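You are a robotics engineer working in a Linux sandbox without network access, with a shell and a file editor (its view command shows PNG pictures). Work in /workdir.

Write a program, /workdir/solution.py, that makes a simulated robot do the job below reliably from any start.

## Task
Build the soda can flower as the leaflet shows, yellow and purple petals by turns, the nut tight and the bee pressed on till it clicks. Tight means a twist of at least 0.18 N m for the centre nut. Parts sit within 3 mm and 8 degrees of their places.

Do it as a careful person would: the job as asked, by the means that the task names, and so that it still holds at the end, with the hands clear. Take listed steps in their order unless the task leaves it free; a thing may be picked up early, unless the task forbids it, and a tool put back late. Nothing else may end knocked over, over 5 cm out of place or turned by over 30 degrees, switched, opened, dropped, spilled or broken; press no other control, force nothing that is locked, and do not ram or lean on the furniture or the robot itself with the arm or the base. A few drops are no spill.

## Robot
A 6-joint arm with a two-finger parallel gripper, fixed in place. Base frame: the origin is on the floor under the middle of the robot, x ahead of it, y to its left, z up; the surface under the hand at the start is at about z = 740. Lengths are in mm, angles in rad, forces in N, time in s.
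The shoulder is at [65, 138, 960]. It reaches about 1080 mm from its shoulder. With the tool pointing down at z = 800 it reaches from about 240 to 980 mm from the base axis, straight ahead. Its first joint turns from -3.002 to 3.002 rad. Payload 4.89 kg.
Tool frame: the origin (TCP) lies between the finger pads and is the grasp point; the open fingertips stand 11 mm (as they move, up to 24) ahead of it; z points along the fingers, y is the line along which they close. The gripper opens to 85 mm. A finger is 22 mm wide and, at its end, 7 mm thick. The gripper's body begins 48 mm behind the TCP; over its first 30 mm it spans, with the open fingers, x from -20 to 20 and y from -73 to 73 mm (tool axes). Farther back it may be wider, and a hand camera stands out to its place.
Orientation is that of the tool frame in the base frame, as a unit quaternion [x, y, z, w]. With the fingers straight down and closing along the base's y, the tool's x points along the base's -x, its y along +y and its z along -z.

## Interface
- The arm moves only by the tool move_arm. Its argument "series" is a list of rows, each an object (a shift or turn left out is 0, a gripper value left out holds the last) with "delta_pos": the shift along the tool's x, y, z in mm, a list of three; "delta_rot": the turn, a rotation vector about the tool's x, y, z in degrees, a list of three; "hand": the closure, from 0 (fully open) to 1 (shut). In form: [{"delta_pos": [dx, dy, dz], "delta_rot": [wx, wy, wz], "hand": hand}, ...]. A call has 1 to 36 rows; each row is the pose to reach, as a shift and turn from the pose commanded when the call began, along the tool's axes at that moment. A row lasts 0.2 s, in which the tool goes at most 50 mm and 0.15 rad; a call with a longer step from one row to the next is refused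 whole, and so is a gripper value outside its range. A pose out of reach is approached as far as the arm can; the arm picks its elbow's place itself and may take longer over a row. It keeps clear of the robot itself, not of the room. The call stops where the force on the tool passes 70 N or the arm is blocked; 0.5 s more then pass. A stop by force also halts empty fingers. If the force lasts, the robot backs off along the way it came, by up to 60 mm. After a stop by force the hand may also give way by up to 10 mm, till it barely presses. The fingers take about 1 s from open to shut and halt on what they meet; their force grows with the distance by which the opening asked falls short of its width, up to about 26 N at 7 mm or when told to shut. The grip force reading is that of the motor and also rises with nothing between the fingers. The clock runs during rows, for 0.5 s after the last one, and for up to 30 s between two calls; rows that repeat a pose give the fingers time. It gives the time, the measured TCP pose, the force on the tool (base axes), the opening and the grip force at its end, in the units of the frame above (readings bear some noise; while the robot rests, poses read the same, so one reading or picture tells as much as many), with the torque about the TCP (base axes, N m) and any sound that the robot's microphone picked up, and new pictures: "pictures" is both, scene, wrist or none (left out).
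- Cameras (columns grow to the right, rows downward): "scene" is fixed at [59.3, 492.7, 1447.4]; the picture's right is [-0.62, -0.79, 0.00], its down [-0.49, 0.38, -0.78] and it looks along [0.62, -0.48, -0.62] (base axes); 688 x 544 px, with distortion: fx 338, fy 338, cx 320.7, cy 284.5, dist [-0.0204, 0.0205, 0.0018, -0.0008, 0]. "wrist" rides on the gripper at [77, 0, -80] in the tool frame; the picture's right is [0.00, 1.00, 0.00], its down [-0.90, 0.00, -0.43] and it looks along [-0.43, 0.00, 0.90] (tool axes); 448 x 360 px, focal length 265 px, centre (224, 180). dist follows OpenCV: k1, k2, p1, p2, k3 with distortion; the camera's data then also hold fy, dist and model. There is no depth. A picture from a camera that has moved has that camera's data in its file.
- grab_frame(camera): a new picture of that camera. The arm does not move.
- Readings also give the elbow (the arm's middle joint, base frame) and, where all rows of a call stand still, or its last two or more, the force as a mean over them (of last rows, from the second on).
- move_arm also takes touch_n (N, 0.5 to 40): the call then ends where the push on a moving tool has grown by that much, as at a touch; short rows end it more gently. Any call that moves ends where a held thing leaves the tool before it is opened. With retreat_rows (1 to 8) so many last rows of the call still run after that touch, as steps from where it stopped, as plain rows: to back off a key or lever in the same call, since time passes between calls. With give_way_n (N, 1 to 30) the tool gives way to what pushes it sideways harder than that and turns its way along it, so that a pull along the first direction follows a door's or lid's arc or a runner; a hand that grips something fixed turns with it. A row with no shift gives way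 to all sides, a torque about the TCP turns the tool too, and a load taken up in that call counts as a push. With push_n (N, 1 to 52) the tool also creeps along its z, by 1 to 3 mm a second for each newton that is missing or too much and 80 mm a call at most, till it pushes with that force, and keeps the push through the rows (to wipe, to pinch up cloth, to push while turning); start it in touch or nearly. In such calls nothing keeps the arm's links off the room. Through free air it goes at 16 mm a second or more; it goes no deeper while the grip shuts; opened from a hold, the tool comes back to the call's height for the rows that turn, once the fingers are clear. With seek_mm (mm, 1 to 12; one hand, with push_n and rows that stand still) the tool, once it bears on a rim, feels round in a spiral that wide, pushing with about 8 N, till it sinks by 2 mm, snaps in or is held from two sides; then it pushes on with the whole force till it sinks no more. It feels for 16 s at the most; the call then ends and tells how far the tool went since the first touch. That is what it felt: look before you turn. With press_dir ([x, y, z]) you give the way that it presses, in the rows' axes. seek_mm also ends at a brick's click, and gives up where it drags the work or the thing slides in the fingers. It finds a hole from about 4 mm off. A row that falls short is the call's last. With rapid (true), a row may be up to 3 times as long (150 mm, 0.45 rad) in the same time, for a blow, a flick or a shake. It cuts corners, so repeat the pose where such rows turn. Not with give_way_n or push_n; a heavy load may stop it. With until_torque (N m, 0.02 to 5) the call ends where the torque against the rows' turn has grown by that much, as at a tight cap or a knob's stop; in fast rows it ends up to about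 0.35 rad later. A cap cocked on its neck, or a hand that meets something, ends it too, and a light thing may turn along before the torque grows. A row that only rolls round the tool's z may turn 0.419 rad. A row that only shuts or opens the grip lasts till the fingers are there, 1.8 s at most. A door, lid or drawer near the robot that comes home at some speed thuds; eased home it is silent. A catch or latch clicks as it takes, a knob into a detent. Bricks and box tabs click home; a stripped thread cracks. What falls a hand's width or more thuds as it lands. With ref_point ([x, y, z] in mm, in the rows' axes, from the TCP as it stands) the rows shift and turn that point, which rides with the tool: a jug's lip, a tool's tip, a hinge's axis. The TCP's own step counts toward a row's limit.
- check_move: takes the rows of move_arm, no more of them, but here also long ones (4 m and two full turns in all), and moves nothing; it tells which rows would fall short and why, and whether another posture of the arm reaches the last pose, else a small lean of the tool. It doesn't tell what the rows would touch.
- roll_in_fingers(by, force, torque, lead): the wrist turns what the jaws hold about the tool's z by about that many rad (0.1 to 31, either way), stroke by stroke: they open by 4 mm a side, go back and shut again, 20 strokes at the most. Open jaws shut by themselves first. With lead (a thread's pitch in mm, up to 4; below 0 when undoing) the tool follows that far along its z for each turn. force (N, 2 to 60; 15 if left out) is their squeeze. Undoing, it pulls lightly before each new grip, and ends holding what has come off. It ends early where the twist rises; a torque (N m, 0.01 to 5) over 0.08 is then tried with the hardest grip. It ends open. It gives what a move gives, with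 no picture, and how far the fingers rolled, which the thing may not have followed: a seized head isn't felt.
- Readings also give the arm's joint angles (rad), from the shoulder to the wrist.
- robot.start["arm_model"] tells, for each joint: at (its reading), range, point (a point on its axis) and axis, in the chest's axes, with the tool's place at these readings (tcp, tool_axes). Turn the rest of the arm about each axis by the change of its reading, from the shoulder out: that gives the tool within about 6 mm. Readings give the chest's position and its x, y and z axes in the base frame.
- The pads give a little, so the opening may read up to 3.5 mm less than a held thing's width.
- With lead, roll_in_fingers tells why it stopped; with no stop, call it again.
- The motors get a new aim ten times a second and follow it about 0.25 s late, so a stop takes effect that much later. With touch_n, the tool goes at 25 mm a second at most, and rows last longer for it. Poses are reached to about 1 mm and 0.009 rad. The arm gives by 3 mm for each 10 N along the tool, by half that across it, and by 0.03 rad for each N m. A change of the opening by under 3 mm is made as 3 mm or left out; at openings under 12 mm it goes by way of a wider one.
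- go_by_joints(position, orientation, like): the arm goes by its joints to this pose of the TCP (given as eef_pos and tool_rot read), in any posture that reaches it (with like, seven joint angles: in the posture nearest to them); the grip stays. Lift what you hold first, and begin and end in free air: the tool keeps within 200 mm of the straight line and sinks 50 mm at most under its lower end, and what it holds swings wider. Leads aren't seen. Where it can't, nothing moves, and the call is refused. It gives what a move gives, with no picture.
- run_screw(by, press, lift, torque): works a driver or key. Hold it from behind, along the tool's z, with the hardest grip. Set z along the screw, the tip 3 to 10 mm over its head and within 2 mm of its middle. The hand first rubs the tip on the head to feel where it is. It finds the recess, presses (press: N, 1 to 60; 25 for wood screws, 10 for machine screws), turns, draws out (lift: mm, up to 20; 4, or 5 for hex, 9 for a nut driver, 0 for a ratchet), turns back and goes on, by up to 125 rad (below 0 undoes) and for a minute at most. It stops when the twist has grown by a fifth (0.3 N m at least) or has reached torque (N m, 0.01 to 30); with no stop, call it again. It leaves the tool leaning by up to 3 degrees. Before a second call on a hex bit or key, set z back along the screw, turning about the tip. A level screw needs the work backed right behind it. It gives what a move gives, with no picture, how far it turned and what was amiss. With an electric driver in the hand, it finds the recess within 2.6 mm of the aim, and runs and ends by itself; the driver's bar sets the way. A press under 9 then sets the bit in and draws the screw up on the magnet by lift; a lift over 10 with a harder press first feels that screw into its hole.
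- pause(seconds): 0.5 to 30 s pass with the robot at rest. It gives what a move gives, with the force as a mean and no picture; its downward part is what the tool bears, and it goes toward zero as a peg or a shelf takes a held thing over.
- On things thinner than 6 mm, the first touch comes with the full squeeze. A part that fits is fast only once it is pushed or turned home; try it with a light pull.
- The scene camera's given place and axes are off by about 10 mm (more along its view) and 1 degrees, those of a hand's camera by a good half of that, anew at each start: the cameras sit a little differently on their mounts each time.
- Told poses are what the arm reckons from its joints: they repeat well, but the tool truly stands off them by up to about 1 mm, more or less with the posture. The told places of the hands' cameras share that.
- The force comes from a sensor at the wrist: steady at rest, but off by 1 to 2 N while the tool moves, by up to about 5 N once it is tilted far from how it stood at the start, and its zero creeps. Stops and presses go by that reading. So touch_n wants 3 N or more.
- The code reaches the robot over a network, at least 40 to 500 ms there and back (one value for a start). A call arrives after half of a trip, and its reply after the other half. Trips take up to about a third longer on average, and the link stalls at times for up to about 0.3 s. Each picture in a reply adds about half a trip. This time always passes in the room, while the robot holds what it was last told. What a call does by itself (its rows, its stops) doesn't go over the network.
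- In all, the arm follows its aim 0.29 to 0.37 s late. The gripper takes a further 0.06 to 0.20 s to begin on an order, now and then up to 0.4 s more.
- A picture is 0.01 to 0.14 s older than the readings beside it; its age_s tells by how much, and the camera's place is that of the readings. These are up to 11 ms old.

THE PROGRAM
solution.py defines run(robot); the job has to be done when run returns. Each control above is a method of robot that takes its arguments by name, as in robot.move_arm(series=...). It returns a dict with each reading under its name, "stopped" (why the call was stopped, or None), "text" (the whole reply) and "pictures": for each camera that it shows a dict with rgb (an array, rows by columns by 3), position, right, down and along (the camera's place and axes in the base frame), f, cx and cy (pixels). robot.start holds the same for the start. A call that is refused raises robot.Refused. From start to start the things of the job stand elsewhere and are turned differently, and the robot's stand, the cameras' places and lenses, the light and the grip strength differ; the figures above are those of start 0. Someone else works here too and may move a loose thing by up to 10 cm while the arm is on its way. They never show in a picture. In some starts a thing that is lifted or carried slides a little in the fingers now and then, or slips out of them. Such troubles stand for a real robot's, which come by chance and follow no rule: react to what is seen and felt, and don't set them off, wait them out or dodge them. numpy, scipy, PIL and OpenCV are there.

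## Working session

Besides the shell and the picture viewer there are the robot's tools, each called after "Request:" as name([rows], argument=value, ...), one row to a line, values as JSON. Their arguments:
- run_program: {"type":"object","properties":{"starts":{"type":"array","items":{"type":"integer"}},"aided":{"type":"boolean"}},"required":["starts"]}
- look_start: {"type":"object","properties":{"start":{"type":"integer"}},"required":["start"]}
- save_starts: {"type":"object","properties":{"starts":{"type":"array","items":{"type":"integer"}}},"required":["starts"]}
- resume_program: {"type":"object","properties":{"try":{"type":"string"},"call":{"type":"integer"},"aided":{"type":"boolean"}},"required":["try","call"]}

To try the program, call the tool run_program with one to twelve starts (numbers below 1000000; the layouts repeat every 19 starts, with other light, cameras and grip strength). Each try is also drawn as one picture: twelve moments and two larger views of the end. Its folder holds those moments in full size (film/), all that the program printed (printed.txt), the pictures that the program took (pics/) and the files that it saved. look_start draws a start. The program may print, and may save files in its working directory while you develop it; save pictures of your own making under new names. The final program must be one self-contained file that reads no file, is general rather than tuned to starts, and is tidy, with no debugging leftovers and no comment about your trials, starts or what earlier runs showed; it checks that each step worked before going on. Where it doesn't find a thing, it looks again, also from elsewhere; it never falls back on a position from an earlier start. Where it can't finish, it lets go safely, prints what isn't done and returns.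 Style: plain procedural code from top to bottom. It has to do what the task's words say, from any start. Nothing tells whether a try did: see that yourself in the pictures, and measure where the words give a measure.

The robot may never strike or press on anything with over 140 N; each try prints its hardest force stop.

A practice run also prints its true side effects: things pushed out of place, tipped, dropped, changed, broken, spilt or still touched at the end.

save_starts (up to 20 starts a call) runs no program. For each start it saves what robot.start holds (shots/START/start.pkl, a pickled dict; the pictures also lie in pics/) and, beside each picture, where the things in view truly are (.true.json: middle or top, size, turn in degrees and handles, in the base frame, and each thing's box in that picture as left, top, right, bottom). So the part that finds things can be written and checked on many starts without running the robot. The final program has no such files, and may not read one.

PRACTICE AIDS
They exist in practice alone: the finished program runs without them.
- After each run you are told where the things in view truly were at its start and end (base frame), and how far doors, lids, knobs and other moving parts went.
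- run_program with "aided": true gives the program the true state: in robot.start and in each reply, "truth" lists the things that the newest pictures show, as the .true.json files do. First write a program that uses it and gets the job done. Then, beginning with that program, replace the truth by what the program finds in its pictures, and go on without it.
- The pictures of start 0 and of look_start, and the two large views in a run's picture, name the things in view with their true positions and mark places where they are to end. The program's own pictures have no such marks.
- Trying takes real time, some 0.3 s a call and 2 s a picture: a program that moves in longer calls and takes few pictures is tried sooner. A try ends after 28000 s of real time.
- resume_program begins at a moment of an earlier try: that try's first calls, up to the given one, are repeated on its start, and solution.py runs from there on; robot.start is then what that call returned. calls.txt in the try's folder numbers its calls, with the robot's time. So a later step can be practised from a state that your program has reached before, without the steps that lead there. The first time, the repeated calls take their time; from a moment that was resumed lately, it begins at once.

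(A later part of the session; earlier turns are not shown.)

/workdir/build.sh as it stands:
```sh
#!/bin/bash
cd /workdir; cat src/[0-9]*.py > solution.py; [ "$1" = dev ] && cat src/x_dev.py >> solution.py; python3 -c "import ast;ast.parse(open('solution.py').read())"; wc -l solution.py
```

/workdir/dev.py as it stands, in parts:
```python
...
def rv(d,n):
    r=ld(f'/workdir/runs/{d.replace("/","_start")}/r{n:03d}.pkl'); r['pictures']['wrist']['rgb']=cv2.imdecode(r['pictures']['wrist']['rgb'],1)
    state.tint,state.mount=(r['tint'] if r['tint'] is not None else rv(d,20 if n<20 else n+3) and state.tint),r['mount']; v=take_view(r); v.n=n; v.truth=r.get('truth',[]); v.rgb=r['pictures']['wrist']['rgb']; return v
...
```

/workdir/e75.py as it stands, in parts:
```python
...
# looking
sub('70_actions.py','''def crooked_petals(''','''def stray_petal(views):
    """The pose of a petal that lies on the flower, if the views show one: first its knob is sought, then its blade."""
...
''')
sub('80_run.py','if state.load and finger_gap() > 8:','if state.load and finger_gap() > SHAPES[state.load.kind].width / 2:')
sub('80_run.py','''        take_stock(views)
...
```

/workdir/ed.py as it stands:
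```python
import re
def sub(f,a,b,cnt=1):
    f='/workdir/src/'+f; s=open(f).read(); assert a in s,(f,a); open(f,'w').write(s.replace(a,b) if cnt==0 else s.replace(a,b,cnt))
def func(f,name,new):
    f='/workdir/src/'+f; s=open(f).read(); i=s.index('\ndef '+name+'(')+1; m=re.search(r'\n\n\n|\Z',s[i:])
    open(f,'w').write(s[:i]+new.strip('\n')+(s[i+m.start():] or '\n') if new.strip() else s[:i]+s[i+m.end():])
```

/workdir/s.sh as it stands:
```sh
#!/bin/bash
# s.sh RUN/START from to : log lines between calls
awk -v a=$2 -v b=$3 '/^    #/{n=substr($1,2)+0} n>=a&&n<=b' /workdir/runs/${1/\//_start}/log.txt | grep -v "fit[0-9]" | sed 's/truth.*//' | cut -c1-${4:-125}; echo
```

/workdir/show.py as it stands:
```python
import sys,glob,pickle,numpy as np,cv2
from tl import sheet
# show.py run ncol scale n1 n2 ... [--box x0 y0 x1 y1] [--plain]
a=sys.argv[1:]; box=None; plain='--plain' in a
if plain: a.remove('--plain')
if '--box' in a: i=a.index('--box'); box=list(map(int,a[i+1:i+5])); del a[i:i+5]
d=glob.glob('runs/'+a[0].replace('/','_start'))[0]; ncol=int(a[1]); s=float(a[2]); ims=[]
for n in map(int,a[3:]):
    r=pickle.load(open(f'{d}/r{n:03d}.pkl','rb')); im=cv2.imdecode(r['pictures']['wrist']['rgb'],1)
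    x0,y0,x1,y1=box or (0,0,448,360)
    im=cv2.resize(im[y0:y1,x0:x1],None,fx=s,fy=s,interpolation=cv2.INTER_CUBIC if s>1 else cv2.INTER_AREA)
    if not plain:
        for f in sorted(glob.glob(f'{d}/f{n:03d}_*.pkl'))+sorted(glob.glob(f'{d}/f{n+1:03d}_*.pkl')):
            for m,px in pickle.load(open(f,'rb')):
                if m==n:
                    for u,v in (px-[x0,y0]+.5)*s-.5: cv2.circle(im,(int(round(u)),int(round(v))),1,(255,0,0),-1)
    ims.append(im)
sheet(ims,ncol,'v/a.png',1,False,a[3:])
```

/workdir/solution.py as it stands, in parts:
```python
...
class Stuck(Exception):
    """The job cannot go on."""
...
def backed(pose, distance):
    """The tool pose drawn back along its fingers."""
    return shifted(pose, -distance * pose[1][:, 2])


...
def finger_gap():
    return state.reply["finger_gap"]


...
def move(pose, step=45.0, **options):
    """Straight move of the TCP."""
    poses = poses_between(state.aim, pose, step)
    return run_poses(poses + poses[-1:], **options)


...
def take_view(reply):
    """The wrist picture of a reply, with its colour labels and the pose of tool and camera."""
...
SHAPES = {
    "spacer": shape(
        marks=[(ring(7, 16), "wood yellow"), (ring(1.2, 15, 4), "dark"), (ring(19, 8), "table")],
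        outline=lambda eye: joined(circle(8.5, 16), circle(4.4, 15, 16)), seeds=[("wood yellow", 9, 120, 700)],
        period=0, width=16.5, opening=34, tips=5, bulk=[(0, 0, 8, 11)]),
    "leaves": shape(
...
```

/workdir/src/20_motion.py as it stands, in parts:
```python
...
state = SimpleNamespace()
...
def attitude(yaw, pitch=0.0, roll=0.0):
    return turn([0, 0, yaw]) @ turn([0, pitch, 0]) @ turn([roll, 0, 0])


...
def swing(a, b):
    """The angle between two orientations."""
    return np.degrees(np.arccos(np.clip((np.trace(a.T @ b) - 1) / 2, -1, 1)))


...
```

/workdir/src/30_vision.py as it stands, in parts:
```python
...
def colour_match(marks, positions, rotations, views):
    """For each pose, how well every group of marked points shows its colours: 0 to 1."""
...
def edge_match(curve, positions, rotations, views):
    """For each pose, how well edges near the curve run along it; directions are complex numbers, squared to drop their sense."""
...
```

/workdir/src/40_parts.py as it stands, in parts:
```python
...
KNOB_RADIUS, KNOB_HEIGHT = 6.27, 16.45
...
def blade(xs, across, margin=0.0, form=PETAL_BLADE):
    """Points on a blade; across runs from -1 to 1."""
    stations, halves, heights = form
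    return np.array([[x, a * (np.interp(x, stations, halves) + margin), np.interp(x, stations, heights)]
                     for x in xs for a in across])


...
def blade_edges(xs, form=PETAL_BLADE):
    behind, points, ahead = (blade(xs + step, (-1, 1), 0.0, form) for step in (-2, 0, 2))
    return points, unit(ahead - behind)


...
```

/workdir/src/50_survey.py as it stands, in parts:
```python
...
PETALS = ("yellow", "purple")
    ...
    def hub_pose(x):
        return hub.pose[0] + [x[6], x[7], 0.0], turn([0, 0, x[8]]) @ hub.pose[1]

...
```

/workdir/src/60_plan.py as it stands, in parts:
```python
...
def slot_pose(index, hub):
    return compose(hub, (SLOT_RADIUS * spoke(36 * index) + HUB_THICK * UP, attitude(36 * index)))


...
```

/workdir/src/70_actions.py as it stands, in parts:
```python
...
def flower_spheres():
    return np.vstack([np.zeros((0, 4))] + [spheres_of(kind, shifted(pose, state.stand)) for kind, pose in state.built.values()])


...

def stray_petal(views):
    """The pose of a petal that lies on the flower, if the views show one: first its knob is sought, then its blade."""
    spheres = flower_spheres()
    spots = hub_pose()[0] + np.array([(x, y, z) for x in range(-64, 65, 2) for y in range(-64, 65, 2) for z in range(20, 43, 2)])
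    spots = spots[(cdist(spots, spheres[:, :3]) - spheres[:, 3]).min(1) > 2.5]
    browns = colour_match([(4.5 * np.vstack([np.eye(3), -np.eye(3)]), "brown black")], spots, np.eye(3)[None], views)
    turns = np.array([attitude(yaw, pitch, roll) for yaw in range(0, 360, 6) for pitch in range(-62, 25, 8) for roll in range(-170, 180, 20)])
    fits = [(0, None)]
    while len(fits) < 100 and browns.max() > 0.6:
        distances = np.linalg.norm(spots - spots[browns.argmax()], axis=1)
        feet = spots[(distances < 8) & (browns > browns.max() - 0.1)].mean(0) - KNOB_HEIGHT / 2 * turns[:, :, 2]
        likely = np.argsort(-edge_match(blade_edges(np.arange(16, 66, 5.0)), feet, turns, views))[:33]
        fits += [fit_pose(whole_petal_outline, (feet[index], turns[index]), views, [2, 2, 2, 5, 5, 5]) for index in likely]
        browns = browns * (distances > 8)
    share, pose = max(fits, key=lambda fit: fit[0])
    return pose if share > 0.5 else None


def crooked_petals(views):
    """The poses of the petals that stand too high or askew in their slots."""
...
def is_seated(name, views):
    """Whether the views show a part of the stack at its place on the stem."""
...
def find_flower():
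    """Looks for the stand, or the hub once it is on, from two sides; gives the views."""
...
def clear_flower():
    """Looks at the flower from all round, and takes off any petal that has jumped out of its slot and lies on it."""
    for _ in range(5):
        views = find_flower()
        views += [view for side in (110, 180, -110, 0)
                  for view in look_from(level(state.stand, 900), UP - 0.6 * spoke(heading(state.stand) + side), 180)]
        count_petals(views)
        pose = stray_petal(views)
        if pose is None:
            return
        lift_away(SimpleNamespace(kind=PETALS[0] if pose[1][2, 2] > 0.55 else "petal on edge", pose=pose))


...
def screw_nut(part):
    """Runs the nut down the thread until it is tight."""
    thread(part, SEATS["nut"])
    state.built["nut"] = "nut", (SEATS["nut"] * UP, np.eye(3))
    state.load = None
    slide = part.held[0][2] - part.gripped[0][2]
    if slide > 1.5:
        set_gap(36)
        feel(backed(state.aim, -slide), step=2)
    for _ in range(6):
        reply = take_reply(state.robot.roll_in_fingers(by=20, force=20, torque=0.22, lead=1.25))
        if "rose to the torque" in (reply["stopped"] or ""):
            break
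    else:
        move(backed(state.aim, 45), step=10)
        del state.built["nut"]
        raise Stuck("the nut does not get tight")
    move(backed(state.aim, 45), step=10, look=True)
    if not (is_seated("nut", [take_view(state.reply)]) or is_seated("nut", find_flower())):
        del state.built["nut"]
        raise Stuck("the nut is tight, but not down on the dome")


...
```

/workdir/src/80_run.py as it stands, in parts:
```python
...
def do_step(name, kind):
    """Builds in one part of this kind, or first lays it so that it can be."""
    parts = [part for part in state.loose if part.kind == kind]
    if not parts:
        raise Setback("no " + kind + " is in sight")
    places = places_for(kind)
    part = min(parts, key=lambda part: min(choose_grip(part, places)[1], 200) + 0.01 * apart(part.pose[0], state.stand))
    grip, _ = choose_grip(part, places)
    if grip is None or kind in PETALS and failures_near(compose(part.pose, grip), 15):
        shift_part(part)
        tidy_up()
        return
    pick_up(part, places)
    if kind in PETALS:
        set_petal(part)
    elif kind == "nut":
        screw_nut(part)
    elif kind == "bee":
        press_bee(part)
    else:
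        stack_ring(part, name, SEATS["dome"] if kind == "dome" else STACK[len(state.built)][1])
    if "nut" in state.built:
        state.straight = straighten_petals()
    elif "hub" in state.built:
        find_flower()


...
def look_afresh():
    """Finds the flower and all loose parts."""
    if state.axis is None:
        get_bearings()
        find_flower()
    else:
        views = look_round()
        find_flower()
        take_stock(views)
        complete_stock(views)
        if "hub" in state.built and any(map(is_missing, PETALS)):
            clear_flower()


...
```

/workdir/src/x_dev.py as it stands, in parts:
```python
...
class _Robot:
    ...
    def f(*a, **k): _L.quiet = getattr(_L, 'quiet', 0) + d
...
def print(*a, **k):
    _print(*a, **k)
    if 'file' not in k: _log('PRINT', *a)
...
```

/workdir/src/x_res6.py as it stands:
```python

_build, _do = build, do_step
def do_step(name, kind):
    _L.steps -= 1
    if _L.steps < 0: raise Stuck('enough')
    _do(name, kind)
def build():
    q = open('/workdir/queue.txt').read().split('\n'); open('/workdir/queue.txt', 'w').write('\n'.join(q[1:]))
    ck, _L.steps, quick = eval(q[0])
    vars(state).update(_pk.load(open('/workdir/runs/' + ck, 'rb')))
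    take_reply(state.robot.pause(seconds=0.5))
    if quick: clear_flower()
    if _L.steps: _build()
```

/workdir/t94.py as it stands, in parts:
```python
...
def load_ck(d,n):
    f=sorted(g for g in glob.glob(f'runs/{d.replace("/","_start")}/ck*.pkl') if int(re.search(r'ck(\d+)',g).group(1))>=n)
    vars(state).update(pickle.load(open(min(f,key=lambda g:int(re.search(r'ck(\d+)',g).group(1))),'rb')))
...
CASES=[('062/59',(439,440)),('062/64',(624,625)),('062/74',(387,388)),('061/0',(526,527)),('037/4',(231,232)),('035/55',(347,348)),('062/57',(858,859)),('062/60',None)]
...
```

```bash
cd /workdir; ./s.sh 065/59 0 45 150 | grep -v "^ *File\|^    [a-z~^]" | head -70
```

```text
    #1 874s paus  (760.0 -187.1 985.1) (40 -6 -0) F (0.4 -0.7 0.0) g 85.3  
 clear_flower
 find_flower
    #2 878s move  (763.3 -165.5 984.3) (-60 -6 -0) F (0.0 -1.1 -0.4) g 85.3 PIC 
    #3 882s move  (759.7 -186.6 984.5) (40 -6 0) F (0.8 -0.4 -0.5) g 85.3 PIC 
  track True (770.6 -177.5 879.3)(26.8 0.0 0.0) 
  slots y...y.y.y.
    #4 885s move  (772.5 -186.0 981.1) (100 -6 -0) F (-0.3 -0.9 -0.4) g 85.3 PIC 
    #5 893s move  (779.8 -177.6 982.3) (-172 -6 -1) F (0.7 -1.0 -0.2) g 85.3  
    #6 894s move  (779.7 -177.4 981.5) (180 -6 0) F (-0.2 -0.9 -0.4) g 85.3 PIC 
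    #7 897s move  (774.7 -169.7 981.6) (-120 -6 -0) F (0.3 -0.6 -0.3) g 85.3 PIC 
    #8 901s move  (762.1 -174.4 982.1) (-20 -6 0) F (0.2 -0.8 -0.6) g 85.3 PIC 
  slots y...y.y.y.
  stray (727.7 -147.1 900.0)(-145.1 -24.4 -89.9)
 lift_away
    #9 910s move  (733.9 -172.1 980.8) (47 22 16) F (1.0 -0.4 0.0) g 14.3 PIC 
    #10 913s move T (715.6 -176.1 945.5) (47 22 16) F (1.4 -0.4 0.1) g 14.3  
    #11 914s move  (715.7 -176.1 945.6) (47 22 16) F (1.1 -0.3 0.3) g 1.3  
    #12 916s move  (715.9 -176.1 961.0) (47 22 16) F (0.5 -0.8 -0.6) g 1.3  
    #13 917s move  (716.2 -176.0 991.6) (47 22 16) F (0.6 -0.5 -0.8) g 1.3  
 put_down
  resting (466.7 -498.8 748.0)(40.0 -13.6 -90.0)
    #14 925s move  (481.8 -463.5 828.7) (-129 11 13) F (-0.2 -0.9 0.0) g 1.3  
    #15 926s move  (481.9 -463.4 802.4) (-129 11 13) F (-0.3 -0.8 -0.7) g 1.3  
    #16 928s move T (481.9 -463.6 788.5) (-129 11 13) F (-0.4 -0.3 0.0) g 1.3  
 let_go
    #17 929s move  (481.9 -463.6 788.5) (-129 11 13) F (-0.5 -0.4 -0.1) g 14.8  
    #18 932s move  (469.7 -463.9 826.7) (-129 11 13) F (-0.6 -0.3 -0.7) g 14.8 PIC 
    #19 934s move  (465.5 -489.7 831.9) (-80 -6 -0) F (-0.3 -0.3 -0.2) g 85.3 PIC 
    #20 937s move  (458.6 -495.9 831.9) (-20 -6 0) F (0.3 -1.3 -0.1) g 85.3 PIC 
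  look_at (466.7 -498.8 750.0) petal on its side(466.8 -498.9 746.2)(40.1 -13.9 -90.6)0.68
 find_flower
    #21 943s move  (764.0 -165.1 983.7) (-60 -6 -0) F (0.4 -0.3 0.0) g 85.3 PIC 
    #22 947s move  (760.3 -186.4 984.2) (40 -6 -0) F (0.2 -0.2 -0.5) g 85.3 PIC 
  track True (770.4 -177.5 879.3)(26.8 0.0 0.0) 
  slots y...y.y.y.
    #23 950s move  (772.2 -186.1 981.8) (100 -6 -0) F (0.5 -0.6 -0.1) g 85.3 PIC 
    #24 958s move  (779.4 -178.1 981.6) (-173 -6 -1) F (0.8 -1.3 -0.2) g 85.3  
    #25 959s move  (780.2 -177.3 981.8) (-180 -6 -0) F (0.5 -1.1 -0.5) g 85.3 PIC 
    #26 962s move  (774.8 -170.1 981.8) (-120 -6 -0) F (0.4 -0.8 0.0) g 85.3 PIC 
    #27 966s move  (761.9 -173.8 981.8) (-20 -6 -0) F (0.0 -0.5 -0.1) g 85.3 PIC 
  slots y...y.y.y.
  stray (808.7 -157.4 899.1)(26.9 7.6 3.0)
 lift_away
    #28 974s move  (819.1 -156.3 971.3) (12 8 1) F (0.5 -0.4 0.1) g 18.5 PIC 
    #29 976s move T (813.2 -157.8 930.9) (12 8 1) F (0.1 -1.2 0.2) g 18.5  
    #30 978s move  (813.2 -157.8 931.0) (12 8 1) F (0.5 -0.8 0.3) g 12.7  
    #31 979s move  (815.5 -157.2 947.3) (12 8 1) F (-0.1 -0.5 -0.2) g 12.7  
    #32 981s move  (815.5 -157.3 976.8) (12 8 1) F (0.2 -1.2 -0.3) g 12.7  
 put_down
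  resting (501.7 -596.0 753.6)(-40.0 22.0 0.0)
    #33 986s move  (510.4 -603.4 824.8) (-56 21 -6) F (1.4 -0.8 0.7) g 12.7  
    #34 987s move  (510.4 -603.9 798.9) (-56 21 -6) F (0.7 -0.8 -0.1) g 12.7  
    #35 989s move T (510.4 -603.4 788.3) (-56 21 -6) F (1.3 -0.1 0.7) g 12.7  stopped in row 5: the force on the tool changed by as much as was asked;
 let_go
    #36 990s move  (510.4 -603.4 788.3) (-57 21 -6) F (1.0 -0.2 0.1) g 18.5  
    #37 993s move  (522.3 -613.2 825.4) (-57 21 -6) F (1.2 -0.8 -0.2) g 18.5 PIC 
    #38 995s move  (530.6 -612.8 832.1) (-80 -6 0) F (-0.4 -0.3 -0.4) g 85.3 PIC 
    #39 998s move  (523.3 -618.4 831.9) (-20 -6 -0) F (0.2 -0.1 -0.1) g 85.3 PIC 
  look_at (532.1 -621.5 750.0) False
Traceback (most recent call last):
<run_path>.Setback: a part is not where it was left
```

```bash
cd /workdir && ./s.sh 066/74 0 45 170 | grep -v "^ *File\|^    [a-z~^]" | head -70
```

```text
    #1 781s paus  (750.4 -126.7 984.8) (40 -6 -0) F (0.4 0.5 -0.8) g 85.2  
 clear_flower
 find_flower
    #2 784s move  (754.4 -105.6 984.4) (-60 -6 -0) F (1.0 0.0 -1.2) g 85.2 PIC 
    #3 789s move  (750.1 -127.1 984.2) (40 -6 -0) F (0.6 0.9 -1.0) g 85.2 PIC 
  track True (761.2 -118.1 879.0)(29.9 0.0 0.0) 
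  slots ..y.y..p..
    #4 792s move  (762.8 -126.7 981.5) (100 -6 -0) F (0.4 0.2 -1.7) g 85.2 PIC 
    #5 800s move  (770.0 -118.6 982.0) (-172 -6 -1) F (0.4 -0.7 -0.7) g 85.2  
    #6 801s move  (770.0 -118.5 982.0) (-180 -6 -0) F (0.6 -0.3 -1.5) g 85.2 PIC 
    #7 804s move  (766.2 -110.0 982.3) (-120 -6 -0) F (1.2 -0.1 -0.7) g 85.2 PIC 
    #8 809s move  (752.5 -117.7 981.5) (0 -6 0) F (0.7 0.3 -1.4) g 85.2 PIC 
  slots ..y.y..p..
  stray (788.0 -104.7 900.0)(-84.9 -13.8 90.9)
 lift_away
    #9 817s move  (763.8 -139.3 978.0) (-96 -11 15) F (0.3 1.1 -0.4) g 14.8 PIC 
    #10 820s move T (772.5 -148.2 940.0) (-96 -11 15) F (0.3 0.9 -0.3) g 14.8  
    #11 821s move  (772.5 -148.1 940.1) (-96 -11 15) F (0.6 1.1 0.0) g 1.2  
    #12 823s move  (772.6 -148.0 955.9) (-96 -11 15) F (0.5 1.3 -1.8) g 1.2  
    #13 824s move  (772.4 -147.8 985.4) (-96 -11 15) F (1.1 1.0 -1.3) g 1.2  
 put_down
  resting (533.8 -477.8 748.0)(-140.0 -13.6 90.0)
    #14 829s move  (488.7 -490.4 829.8) (-151 -11 14) F (1.0 0.7 -0.8) g 1.2  
    #15 830s move  (489.4 -489.7 803.3) (-151 -11 14) F (1.0 -0.1 -0.2) g 1.2  
    #16 832s move T (489.2 -489.8 788.7) (-151 -11 14) F (1.5 -0.3 -0.4) g 1.2  
 let_go
    #17 833s move  (489.2 -489.7 788.7) (-151 -11 14) F (1.5 -0.2 -0.3) g 14.8  
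    #18 836s move  (491.7 -478.2 827.1) (-151 -11 14) F (1.5 -0.2 -0.8) g 14.8 PIC 
    #19 839s move  (532.0 -469.1 831.8) (-80 -6 -0) F (-0.1 0.3 -1.0) g 85.2 PIC 
    #20 843s move  (524.5 -477.8 832.0) (-0 -6 0) F (0.2 0.5 -1.3) g 85.2 PIC 
  look_at (533.8 -477.8 750.0) petal on its side(533.2 -478.6 746.9)(-141.4 -13.7 90.5)0.91
 find_flower
    #21 848s move  (753.3 -105.0 984.5) (-60 -6 -0) F (0.2 0.3 -0.7) g 85.2 PIC 
    #22 852s move  (750.2 -127.4 984.6) (40 -6 0) F (0.4 1.1 -1.2) g 85.2 PIC 
  track True (761.2 -118.3 878.8)(29.7 0.0 0.0) 
  slots ..y.y..p..
    #23 855s move  (762.5 -127.2 981.9) (100 -6 -0) F (-0.1 0.0 -0.8) g 85.2 PIC 
    #24 864s move  (769.5 -118.4 981.9) (-172 -6 -1) F (0.2 -0.5 -0.7) g 85.2  
    #25 865s move  (770.2 -117.8 981.7) (180 -6 0) F (0.0 -0.3 -1.3) g 85.2 PIC 
    #26 868s move  (766.0 -110.3 982.2) (-120 -6 -0) F (0.6 -0.6 -0.6) g 85.2 PIC 
    #27 872s move  (752.6 -118.3 981.9) (-0 -6 0) F (0.9 0.7 -1.0) g 85.2 PIC 
  slots ..y.y..p..
  stray (753.1 -74.7 898.6)(100.7 11.5 -4.7)
 lift_away
    #28 880s move  (744.1 -61.5 969.4) (-64 -12 1) F (0.7 0.3 -0.8) g 18.5 PIC 
    #29 883s move T (749.2 -69.2 930.9) (-64 -12 1) F (0.7 0.9 -0.5) g 18.5  
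    #30 884s move  (749.2 -69.2 930.9) (-64 -12 1) F (0.7 0.8 -0.3) g 12.7  
    #31 886s move  (748.4 -67.3 945.7) (-64 -13 1) F (1.0 -3.0 -4.0) g 12.7  
    #32 887s move  (748.1 -67.1 975.2) (-64 -13 1) F (1.2 -2.2 -4.0) g 12.7  
 put_down
  resting (456.4 -97.6 753.6)(-20.0 22.0 0.0)
    #33 889s move  (702.2 -72.2 976.3) (-83 -8 1) F (0.8 0.1 -0.7) g 0.0  stopped in row 4: the held thing left the tool; the commanded pose is now the measured one heard
Traceback (most recent call last):
<run_path>.Setback: the yellow slipped out of the fingers
```

```bash
cd /workdir
cat > e76.py <<'EOF'
from ed import *
func('70_actions.py','stray_petal','''
def stray_petal(views):
    """The pose of a petal that lies on the flower, if the views show one: first its knob is sought, then its blade."""
    spheres, hub = flower_spheres(), hub_pose()
    taken = np.array([hub[0]] + [slot_pose(index, hub)[0] for index in range(10) if index in state.built])[:, :2]
    spots = hub[0] + np.array([(x, y, z) for x in range(-64, 65, 2) for y in range(-64, 65, 2) for z in range(20, 43, 2)])
    spots = spots[((cdist(spots, spheres[:, :3]) - spheres[:, 3]).min(1) > 2.5) & (cdist(spots[:, :2], taken).min(1) > 10)]
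    browns = colour_match([(4.5 * np.vstack([np.eye(3), -np.eye(3)]), "brown black")], spots, np.eye(3)[None], views)
    turns = np.array([attitude(yaw, pitch, roll) for yaw in range(0, 360, 6) for pitch in range(-62, 25, 8) for roll in range(-170, 180, 20)])
    fits = []
    while len(fits) < 100 and browns.max() > 0.6:
        distances = np.linalg.norm(spots - spots[browns.argmax()], axis=1)
        feet = spots[(distances < 8) & (browns > browns.max() - 0.1)].mean(0) - KNOB_HEIGHT / 2 * turns[:, :, 2]
        likely = np.argsort(-edge_match(blade_edges(np.arange(16, 66, 5.0)), feet, turns, views))[:33]
        fits += [fit_pose(whole_petal_outline, (feet[index], turns[index]), views, [2, 2, 2, 5, 5, 5]) for index in likely]
        browns = browns * (distances > 8)
    fits = [fit for fit in fits if fit[0] > 0.5 and cdist([fit[1][0][:2]], taken).min() > 8]
    return max(fits, key=lambda fit: fit[0])[1] if fits else None
''')
sub('70_actions.py','''    for _ in range(5):
        views = find_flower()
        views +=''','''    for _ in range(5):
        if not any(map(is_missing, PETALS)):
            return
        views = find_flower()
        views +=''')
sub('80_run.py','if "hub" in state.built and any(map(is_missing, PETALS)):','if "hub" in state.built:')
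EOF
python3 e76.py; cat > t95.py <<'EOF'
from t94 import *
_f=fit_pose; _c=colour_match; rec=[]
def fit_pose(*a,**k):
    o=_f(*a,**k); rec.append(o); return o
import dev; dev.fit_pose=fit_pose
def cm(*a):
    o=_c(*a); rec.append(('b',o.max())); return o
dev.colour_match=cm
for d,c,n,ns in [('065/59','062/59',440,(2,3,4,6,7,8)),('065/59','062/59',440,(21,22,23,25,26,27)),('066/74','062/74',388,(2,3,4,6,7,8)),('066/74','062/74',388,(21,22,23,25,26,27))]+[(d,d,ns[-1],ns) for d,ns in CASES[:-1]]:
    load_ck(c,n); V=[rv(d,k) for k in ns]; state.load=None; rec.clear(); t=time.time(); p=stray_petal(V)
    F=sorted([r for r in rec[1:]],key=lambda f:-f[0]); other=[f for f in F if p is None or swing(f[1][1],p[1])>30 or np.linalg.norm(f[1][0]-p[0])>8]
    print(d,ns[0],'brown %.2f'%rec[0][1],len(F),'best',F and '%.2f'%F[0][0],'other',other and '%.2f'%other[0][0],p and (p[0].round(1),Rotation.from_matrix(p[1]).as_euler('ZYX',degrees=True).round(0)),'%.1fs'%(time.time()-t))
EOF
python3 t95.py
```

```text
065/59 2 brown 1.00 132 best 0.79 other 0.43 (array([ 727.6, -147. ,  899.9]), array([-145.,  -24.,  -90.])) 4.7s
065/59 21 brown 0.46 0 best [] other [] None 0.3s
066/74 2 brown 0.92 132 best 0.80 other 0.49 (array([ 788. , -104.7,  900. ]), array([-85., -14.,  91.])) 5.1s
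066/74 21 brown 0.52 0 best [] other [] None 0.4s
062/59 439 brown 1.00 132 best 0.78 other 0.50 (array([ 727.7, -147.4,  900.4]), array([-145.,  -24.,  -90.])) 2.0s
062/64 624 brown 1.00 132 best 0.55 other 0.55 (array([ 679.6, -145.3,  912.6]), array([-26.,  17., -44.])) 2.1s
062/74 387 brown 0.84 132 best 0.61 other 0.60 (array([ 789.6, -103.9,  901.5]), array([-84., -23., 108.])) 1.9s
061/0 526 brown 1.00 132 best 0.56 other 0.56 (array([634.4, -46.3, 897. ]), array([-110.,  -49.,   16.])) 2.1s
037/4 231 brown 1.00 132 best 0.92 other 0.92 (array([ 718.6, -128.3,  909.6]), array([ 35., -19., -18.])) 2.0s
035/55 347 brown 1.00 132 best 0.75 other 0.66 (array([774. , -87.1, 900.3]), array([-18., -16.,  91.])) 2.1s
062/57 858 brown 1.00 132 best 0.62 other 0.57 (array([660.6,  29.4, 896.7]), array([-117.,   -6.,   24.])) 2.0s
```

```bash
cd /workdir && grep -h " roll " runs/062_start{58,60,62,64}/log.txt | cut -c1-150; ./s.sh 062/64 606 632 130 | grep -v "held \|stem (" | head -40; ls runs/062_start64/ck6*
```

```text
    #718 1511s roll  (756.8 23.3 941.4) (-165 1 -0) F (-0.9 -0.1 0.4) g 39.3  
    #719 1575s roll  (756.8 23.4 938.5) (-165 0 0) F (0.3 -0.5 0.2) g 39.3  
    #720 1610s roll  (756.8 23.2 938.1) (-24 -1 1) F (-1.0 -0.7 0.0) g 39.3  the twist at the wrist rose to the torque asked for
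    #624 1266s roll  (638.3 -59.2 942.1) (-172 -0 -0) F (1.0 0.6 -0.7) g 38.8  
    #625 1332s roll  (637.4 -59.1 938.5) (-172 -0 0) F (0.6 0.9 -1.1) g 38.8  
    #626 1369s roll  (637.1 -58.9 937.6) (-6 -0 -0) F (1.3 0.6 -0.6) g 38.8  the twist at the wrist rose to the torque asked for
    #588 1253s roll  (745.9 -54.9 941.8) (-163 0 -0) F (0.4 -0.1 1.3) g 39.2  
    #589 1318s roll  (745.3 -55.3 939.1) (-162 -0 -0) F (0.5 -0.2 1.1) g 39.2  
    #590 1353s roll  (746.1 -55.2 938.4) (-24 0 -1) F (0.1 0.0 0.8) g 39.2  the twist at the wrist rose to the torque asked for
    #620 1332s roll  (662.5 -135.4 941.5) (-173 1 0) F (-0.6 0.5 0.4) g 39.1  
    #621 1397s roll  (662.9 -135.1 940.1) (-172 0 0) F (-0.2 0.5 0.4) g 39.1  
    #622 1433s roll  (662.6 -135.2 940.5) (2 -1 0) F (-0.3 0.5 1.3) g 39.1  the twist at the wrist rose to the torque asked for
    #606 1241s move  (389.6 -20.6 792.3) (-24 0 0) F (-0.2 1.2 0.5) g 44.1 PIC 
  recheck 0.97 
    #607 1243s move T (389.6 -20.5 770.1) (-24 0 0) F (-0.1 0.2 0.5) g 44.1  
    #608 1244s move  (389.6 -20.5 770.2) (-24 0 0) F (-0.2 0.4 0.7) g 27.2  
    #609 1246s move  (389.4 -20.6 785.8) (-24 0 0) F (-0.1 0.5 -0.7) g 27.2  
    #610 1248s move  (389.9 -19.8 815.7) (-24 0 0) F (-0.4 0.1 -0.5) g 27.2  
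 thread
    #611 1252s move  (700.4 -148.8 986.3) (-23 0 0) F (-0.3 0.3 0.5) g 27.2  
    #612 1253s move  (700.4 -148.8 986.4) (-23 0 0) F (-0.6 0.4 0.6) g 27.2 PIC 
  track True (663.1 -134.9 878.8)(22.7 0.0 0.0) 
    #613 1255s move  (662.5 -134.3 978.9) (-23 0 0) F (-0.1 0.1 -0.3) g 27.2  
    #614 1256s move  (662.6 -134.1 973.3) (-23 0 0) F (0.2 0.3 0.5) g 27.2  
    #615 1258s move  (662.7 -134.6 967.5) (-23 0 0) F (0.0 0.0 0.3) g 27.2  
    #616 1260s move  (662.1 -134.8 966.4) (-23 0 0) F (-0.1 0.9 0.0) g 27.2  
    #617 1262s move  (662.3 -134.8 966.9) (-23 0 0) F (-0.7 0.8 0.3) g 27.2  
    #618 1264s move T (662.5 -134.6 958.6) (-23 0 0) F (-0.4 0.1 0.6) g 26.0  
    #619 1266s move T (662.4 -135.3 945.1) (-23 0 0) F (-0.4 -0.5 0.5) g 26.0  stopped in row 5: the force on the tool changed by 
    #620 1332s roll  (662.5 -135.4 941.5) (-173 1 0) F (-0.6 0.5 0.4) g 39.1  
    #621 1397s roll  (662.9 -135.1 940.1) (-172 0 0) F (-0.2 0.5 0.4) g 39.1  
    #622 1433s roll  (662.6 -135.2 940.5) (2 -1 0) F (-0.3 0.5 1.3) g 39.1  the twist at the wrist rose to the torque asked for
    #623 1435s move  (662.2 -135.4 985.2) (2 -1 0) F (-0.6 0.6 -0.1) g 39.1 PIC 
  seated nut True
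 find_flower
    #624 1439s move  (656.2 -122.6 985.0) (-60 -6 -0) F (-0.5 -0.6 0.0) g 85.1 PIC 
    #625 1443s move  (651.8 -144.4 984.9) (40 -6 0) F (-0.1 1.0 0.6) g 85.1 PIC 
  track True (663.5 -135.0 879.4)(23.8 0.0 0.0) 
  slots .pypypypyp
  crooked (694.0 -167.2 896.6)(-44.9 6.8 -1.0)
 press_petal
    #626 1447s move  (695.3 -168.4 989.1) (-45 -0 0) F (-0.6 0.2 0.5) g 0.0  
    #627 1451s move T (695.9 -168.5 934.6) (-45 -0 0) F (0.2 0.5 1.6) g 0.0  stopped in row 14: the force on the tool changed by a
    #628 1453s move  (695.7 -168.6 989.3) (-45 -0 -0) F (0.1 0.3 0.0) g 0.0  
 find_flower
    #629 1455s move  (656.3 -122.6 985.0) (-60 -6 -0) F (0.3 0.0 0.8) g 84.7 PIC 
    #630 1459s move  (652.7 -143.4 984.6) (40 -6 0) F (0.0 0.9 0.4) g 84.7 PIC 
  track True (663.4 -135.1 879.4)(29.8 0.0 0.0) 
  slots .pypypypyp
  crooked
STEP 0 yellow #630
PRINT Setback: no yellow is in sight
runs/062_start64/ck603.pkl
runs/062_start64/ck630.pkl
runs/062_start64/ck684.pkl
```

```bash
cd /workdir && cat > e77.py <<'EOF'
from ed import *
sub('70_actions.py','if fit[0] > 0.5 and cdist','if fit[0] > 0.55 and cdist')
sub('70_actions.py','''        if "rose to the torque" in (reply["stopped"] or ""):
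            break
    else:
        move(backed(state.aim, 45), step=10)
        del state.built["nut"]
        raise Stuck("the nut does not get tight")
    move(backed(state.aim, 45), step=10, look=True)
    if not (is_seated("nut", [take_view(state.reply)]) or is_seated("nut", find_flower())):
        del state.built["nut"]
        raise Stuck("the nut is tight, but not down on the dome")
''','''        on_nut = finger_gap() > SHAPES["nut"].width
        tight = on_nut and "rose to the torque" in (reply["stopped"] or "")
        if tight or not on_nut:
            break
    move(backed(state.aim, 45), step=10, look=True)
    if not (tight and (is_seated("nut", [take_view(state.reply)]) or is_seated("nut", find_flower()))):
        del state.built["nut"]
        raise Stuck("the nut is not down on the dome" if tight else "the nut does not get tight")
''')
EOF
python3 e77.py; ./build.sh dev && cat src/x_res6.py >> solution.py; printf "('062_start64/ck630.pkl',3,0)\n" > queue.txt; python3 show.py 062/64 3 1.3 603 612 623 --plain
```

```text
2088 solution.py
```

View /workdir/v/a.png

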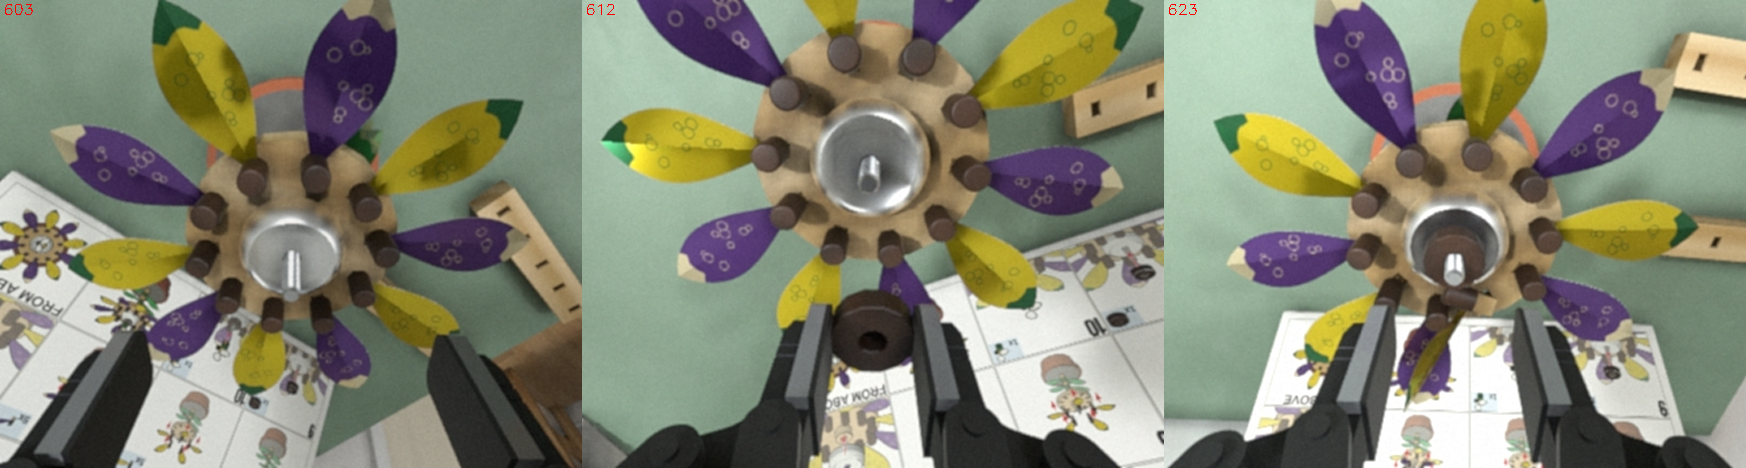

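Request:
resume_program(try="062_start64", call=630)

```text
start 64: the program ran to its end; ended at 1884 s after 153 calls; force stops 0; side effects: none; picture: runs/067_start64/film.png
truly, at the start (base frame, mm): stem stand middle [663.0, -136.0, 837.0], turned -109.0 degrees; bamboo spacer middle [379.0, -249.0, 748.0], turned -44.0 degrees; collar with leaves middle [762.0, -383.0, 747.0], turned -90.0 degrees; bamboo spacer middle [852.0, -521.0, 748.0], turned 45.0 degrees; collar with leaves middle [852.0, -413.0, 747.0], turned -48.0 degrees; bamboo spacer middle [669.0, -612.0, 748.0], turned -122.0 degrees; five-pointed calyx middle [688.0, -536.0, 748.0], turned -73.0 degrees; slotted hub middle [628.0, -386.0, 753.0], turned -95.0 degrees; can bottom dome middle [592.0, -283.0, 748.0], turned 84.0 degrees; yellow petal middle [623.0, 211.0, 761.0], turned -5.0 degrees; yellow petal middle [619.0, 169.0, 761.0], turned -5.0 degrees; yellow petal middle [480.0, 155.0, 743.0], turned 151.0 degrees; yellow petal middle [611.0, 85.0, 761.0], turned -5.0 degrees; yellow petal middle [607.0, 43.0, 761.0], turned -5.0 degrees; purple petal middle [740.0, 212.0, 758.0], turned 146.0 degrees; purple petal middle [760.0, 158.0, 761.0], turned -3.0 degrees
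truly, at the end (base frame, mm): stem stand middle [663.0, -136.0, 837.0], turned -109.0 degrees; collar with leaves middle [662.0, -136.0, 815.0], turned -8.0 degrees; collar with leaves middle [662.0, -136.0, 843.0], turned -7.0 degrees; slotted hub middle [663.0, -136.0, 893.0], turned -81.0 degrees; can bottom dome middle [662.0, -136.0, 901.0], turned 72.0 degrees; yellow petal middle [652.0, -61.0, 896.0], turned 99.0 degrees; yellow petal middle [628.0, -203.0, 894.0], turned -118.0 degrees; yellow petal middle [716.0, -189.0, 896.0], turned -45.0 degrees; yellow petal middle [588.0, -123.0, 894.0], turned 171.0 degrees; yellow petal middle [731.0, -102.0, 896.0], turned 27.0 degrees; purple petal middle [698.0, -68.0, 894.0], turned 62.0 degrees; purple petal middle [595.0, -170.0, 894.0], turned -153.0 degrees; purple petal middle [674.0, -211.0, 894.0], turned -81.0 degrees; purple petal middle [610.0, -81.0, 894.0], turned 135.0 degrees; purple petal middle [737.0, -148.0, 896.0], turned -10.0 degrees; centre nut middle [663.0, -136.0, 915.0], turned -157.0 degrees
The flower is built.
calls 153 time 1884.3
```

```bash
cd /workdir && ./build.sh dev && cp -r src src_bak_f; df -h . | tail -1
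```

```text
2088 solution.py
/dev/vda        252G   15G   67G  19% /
```

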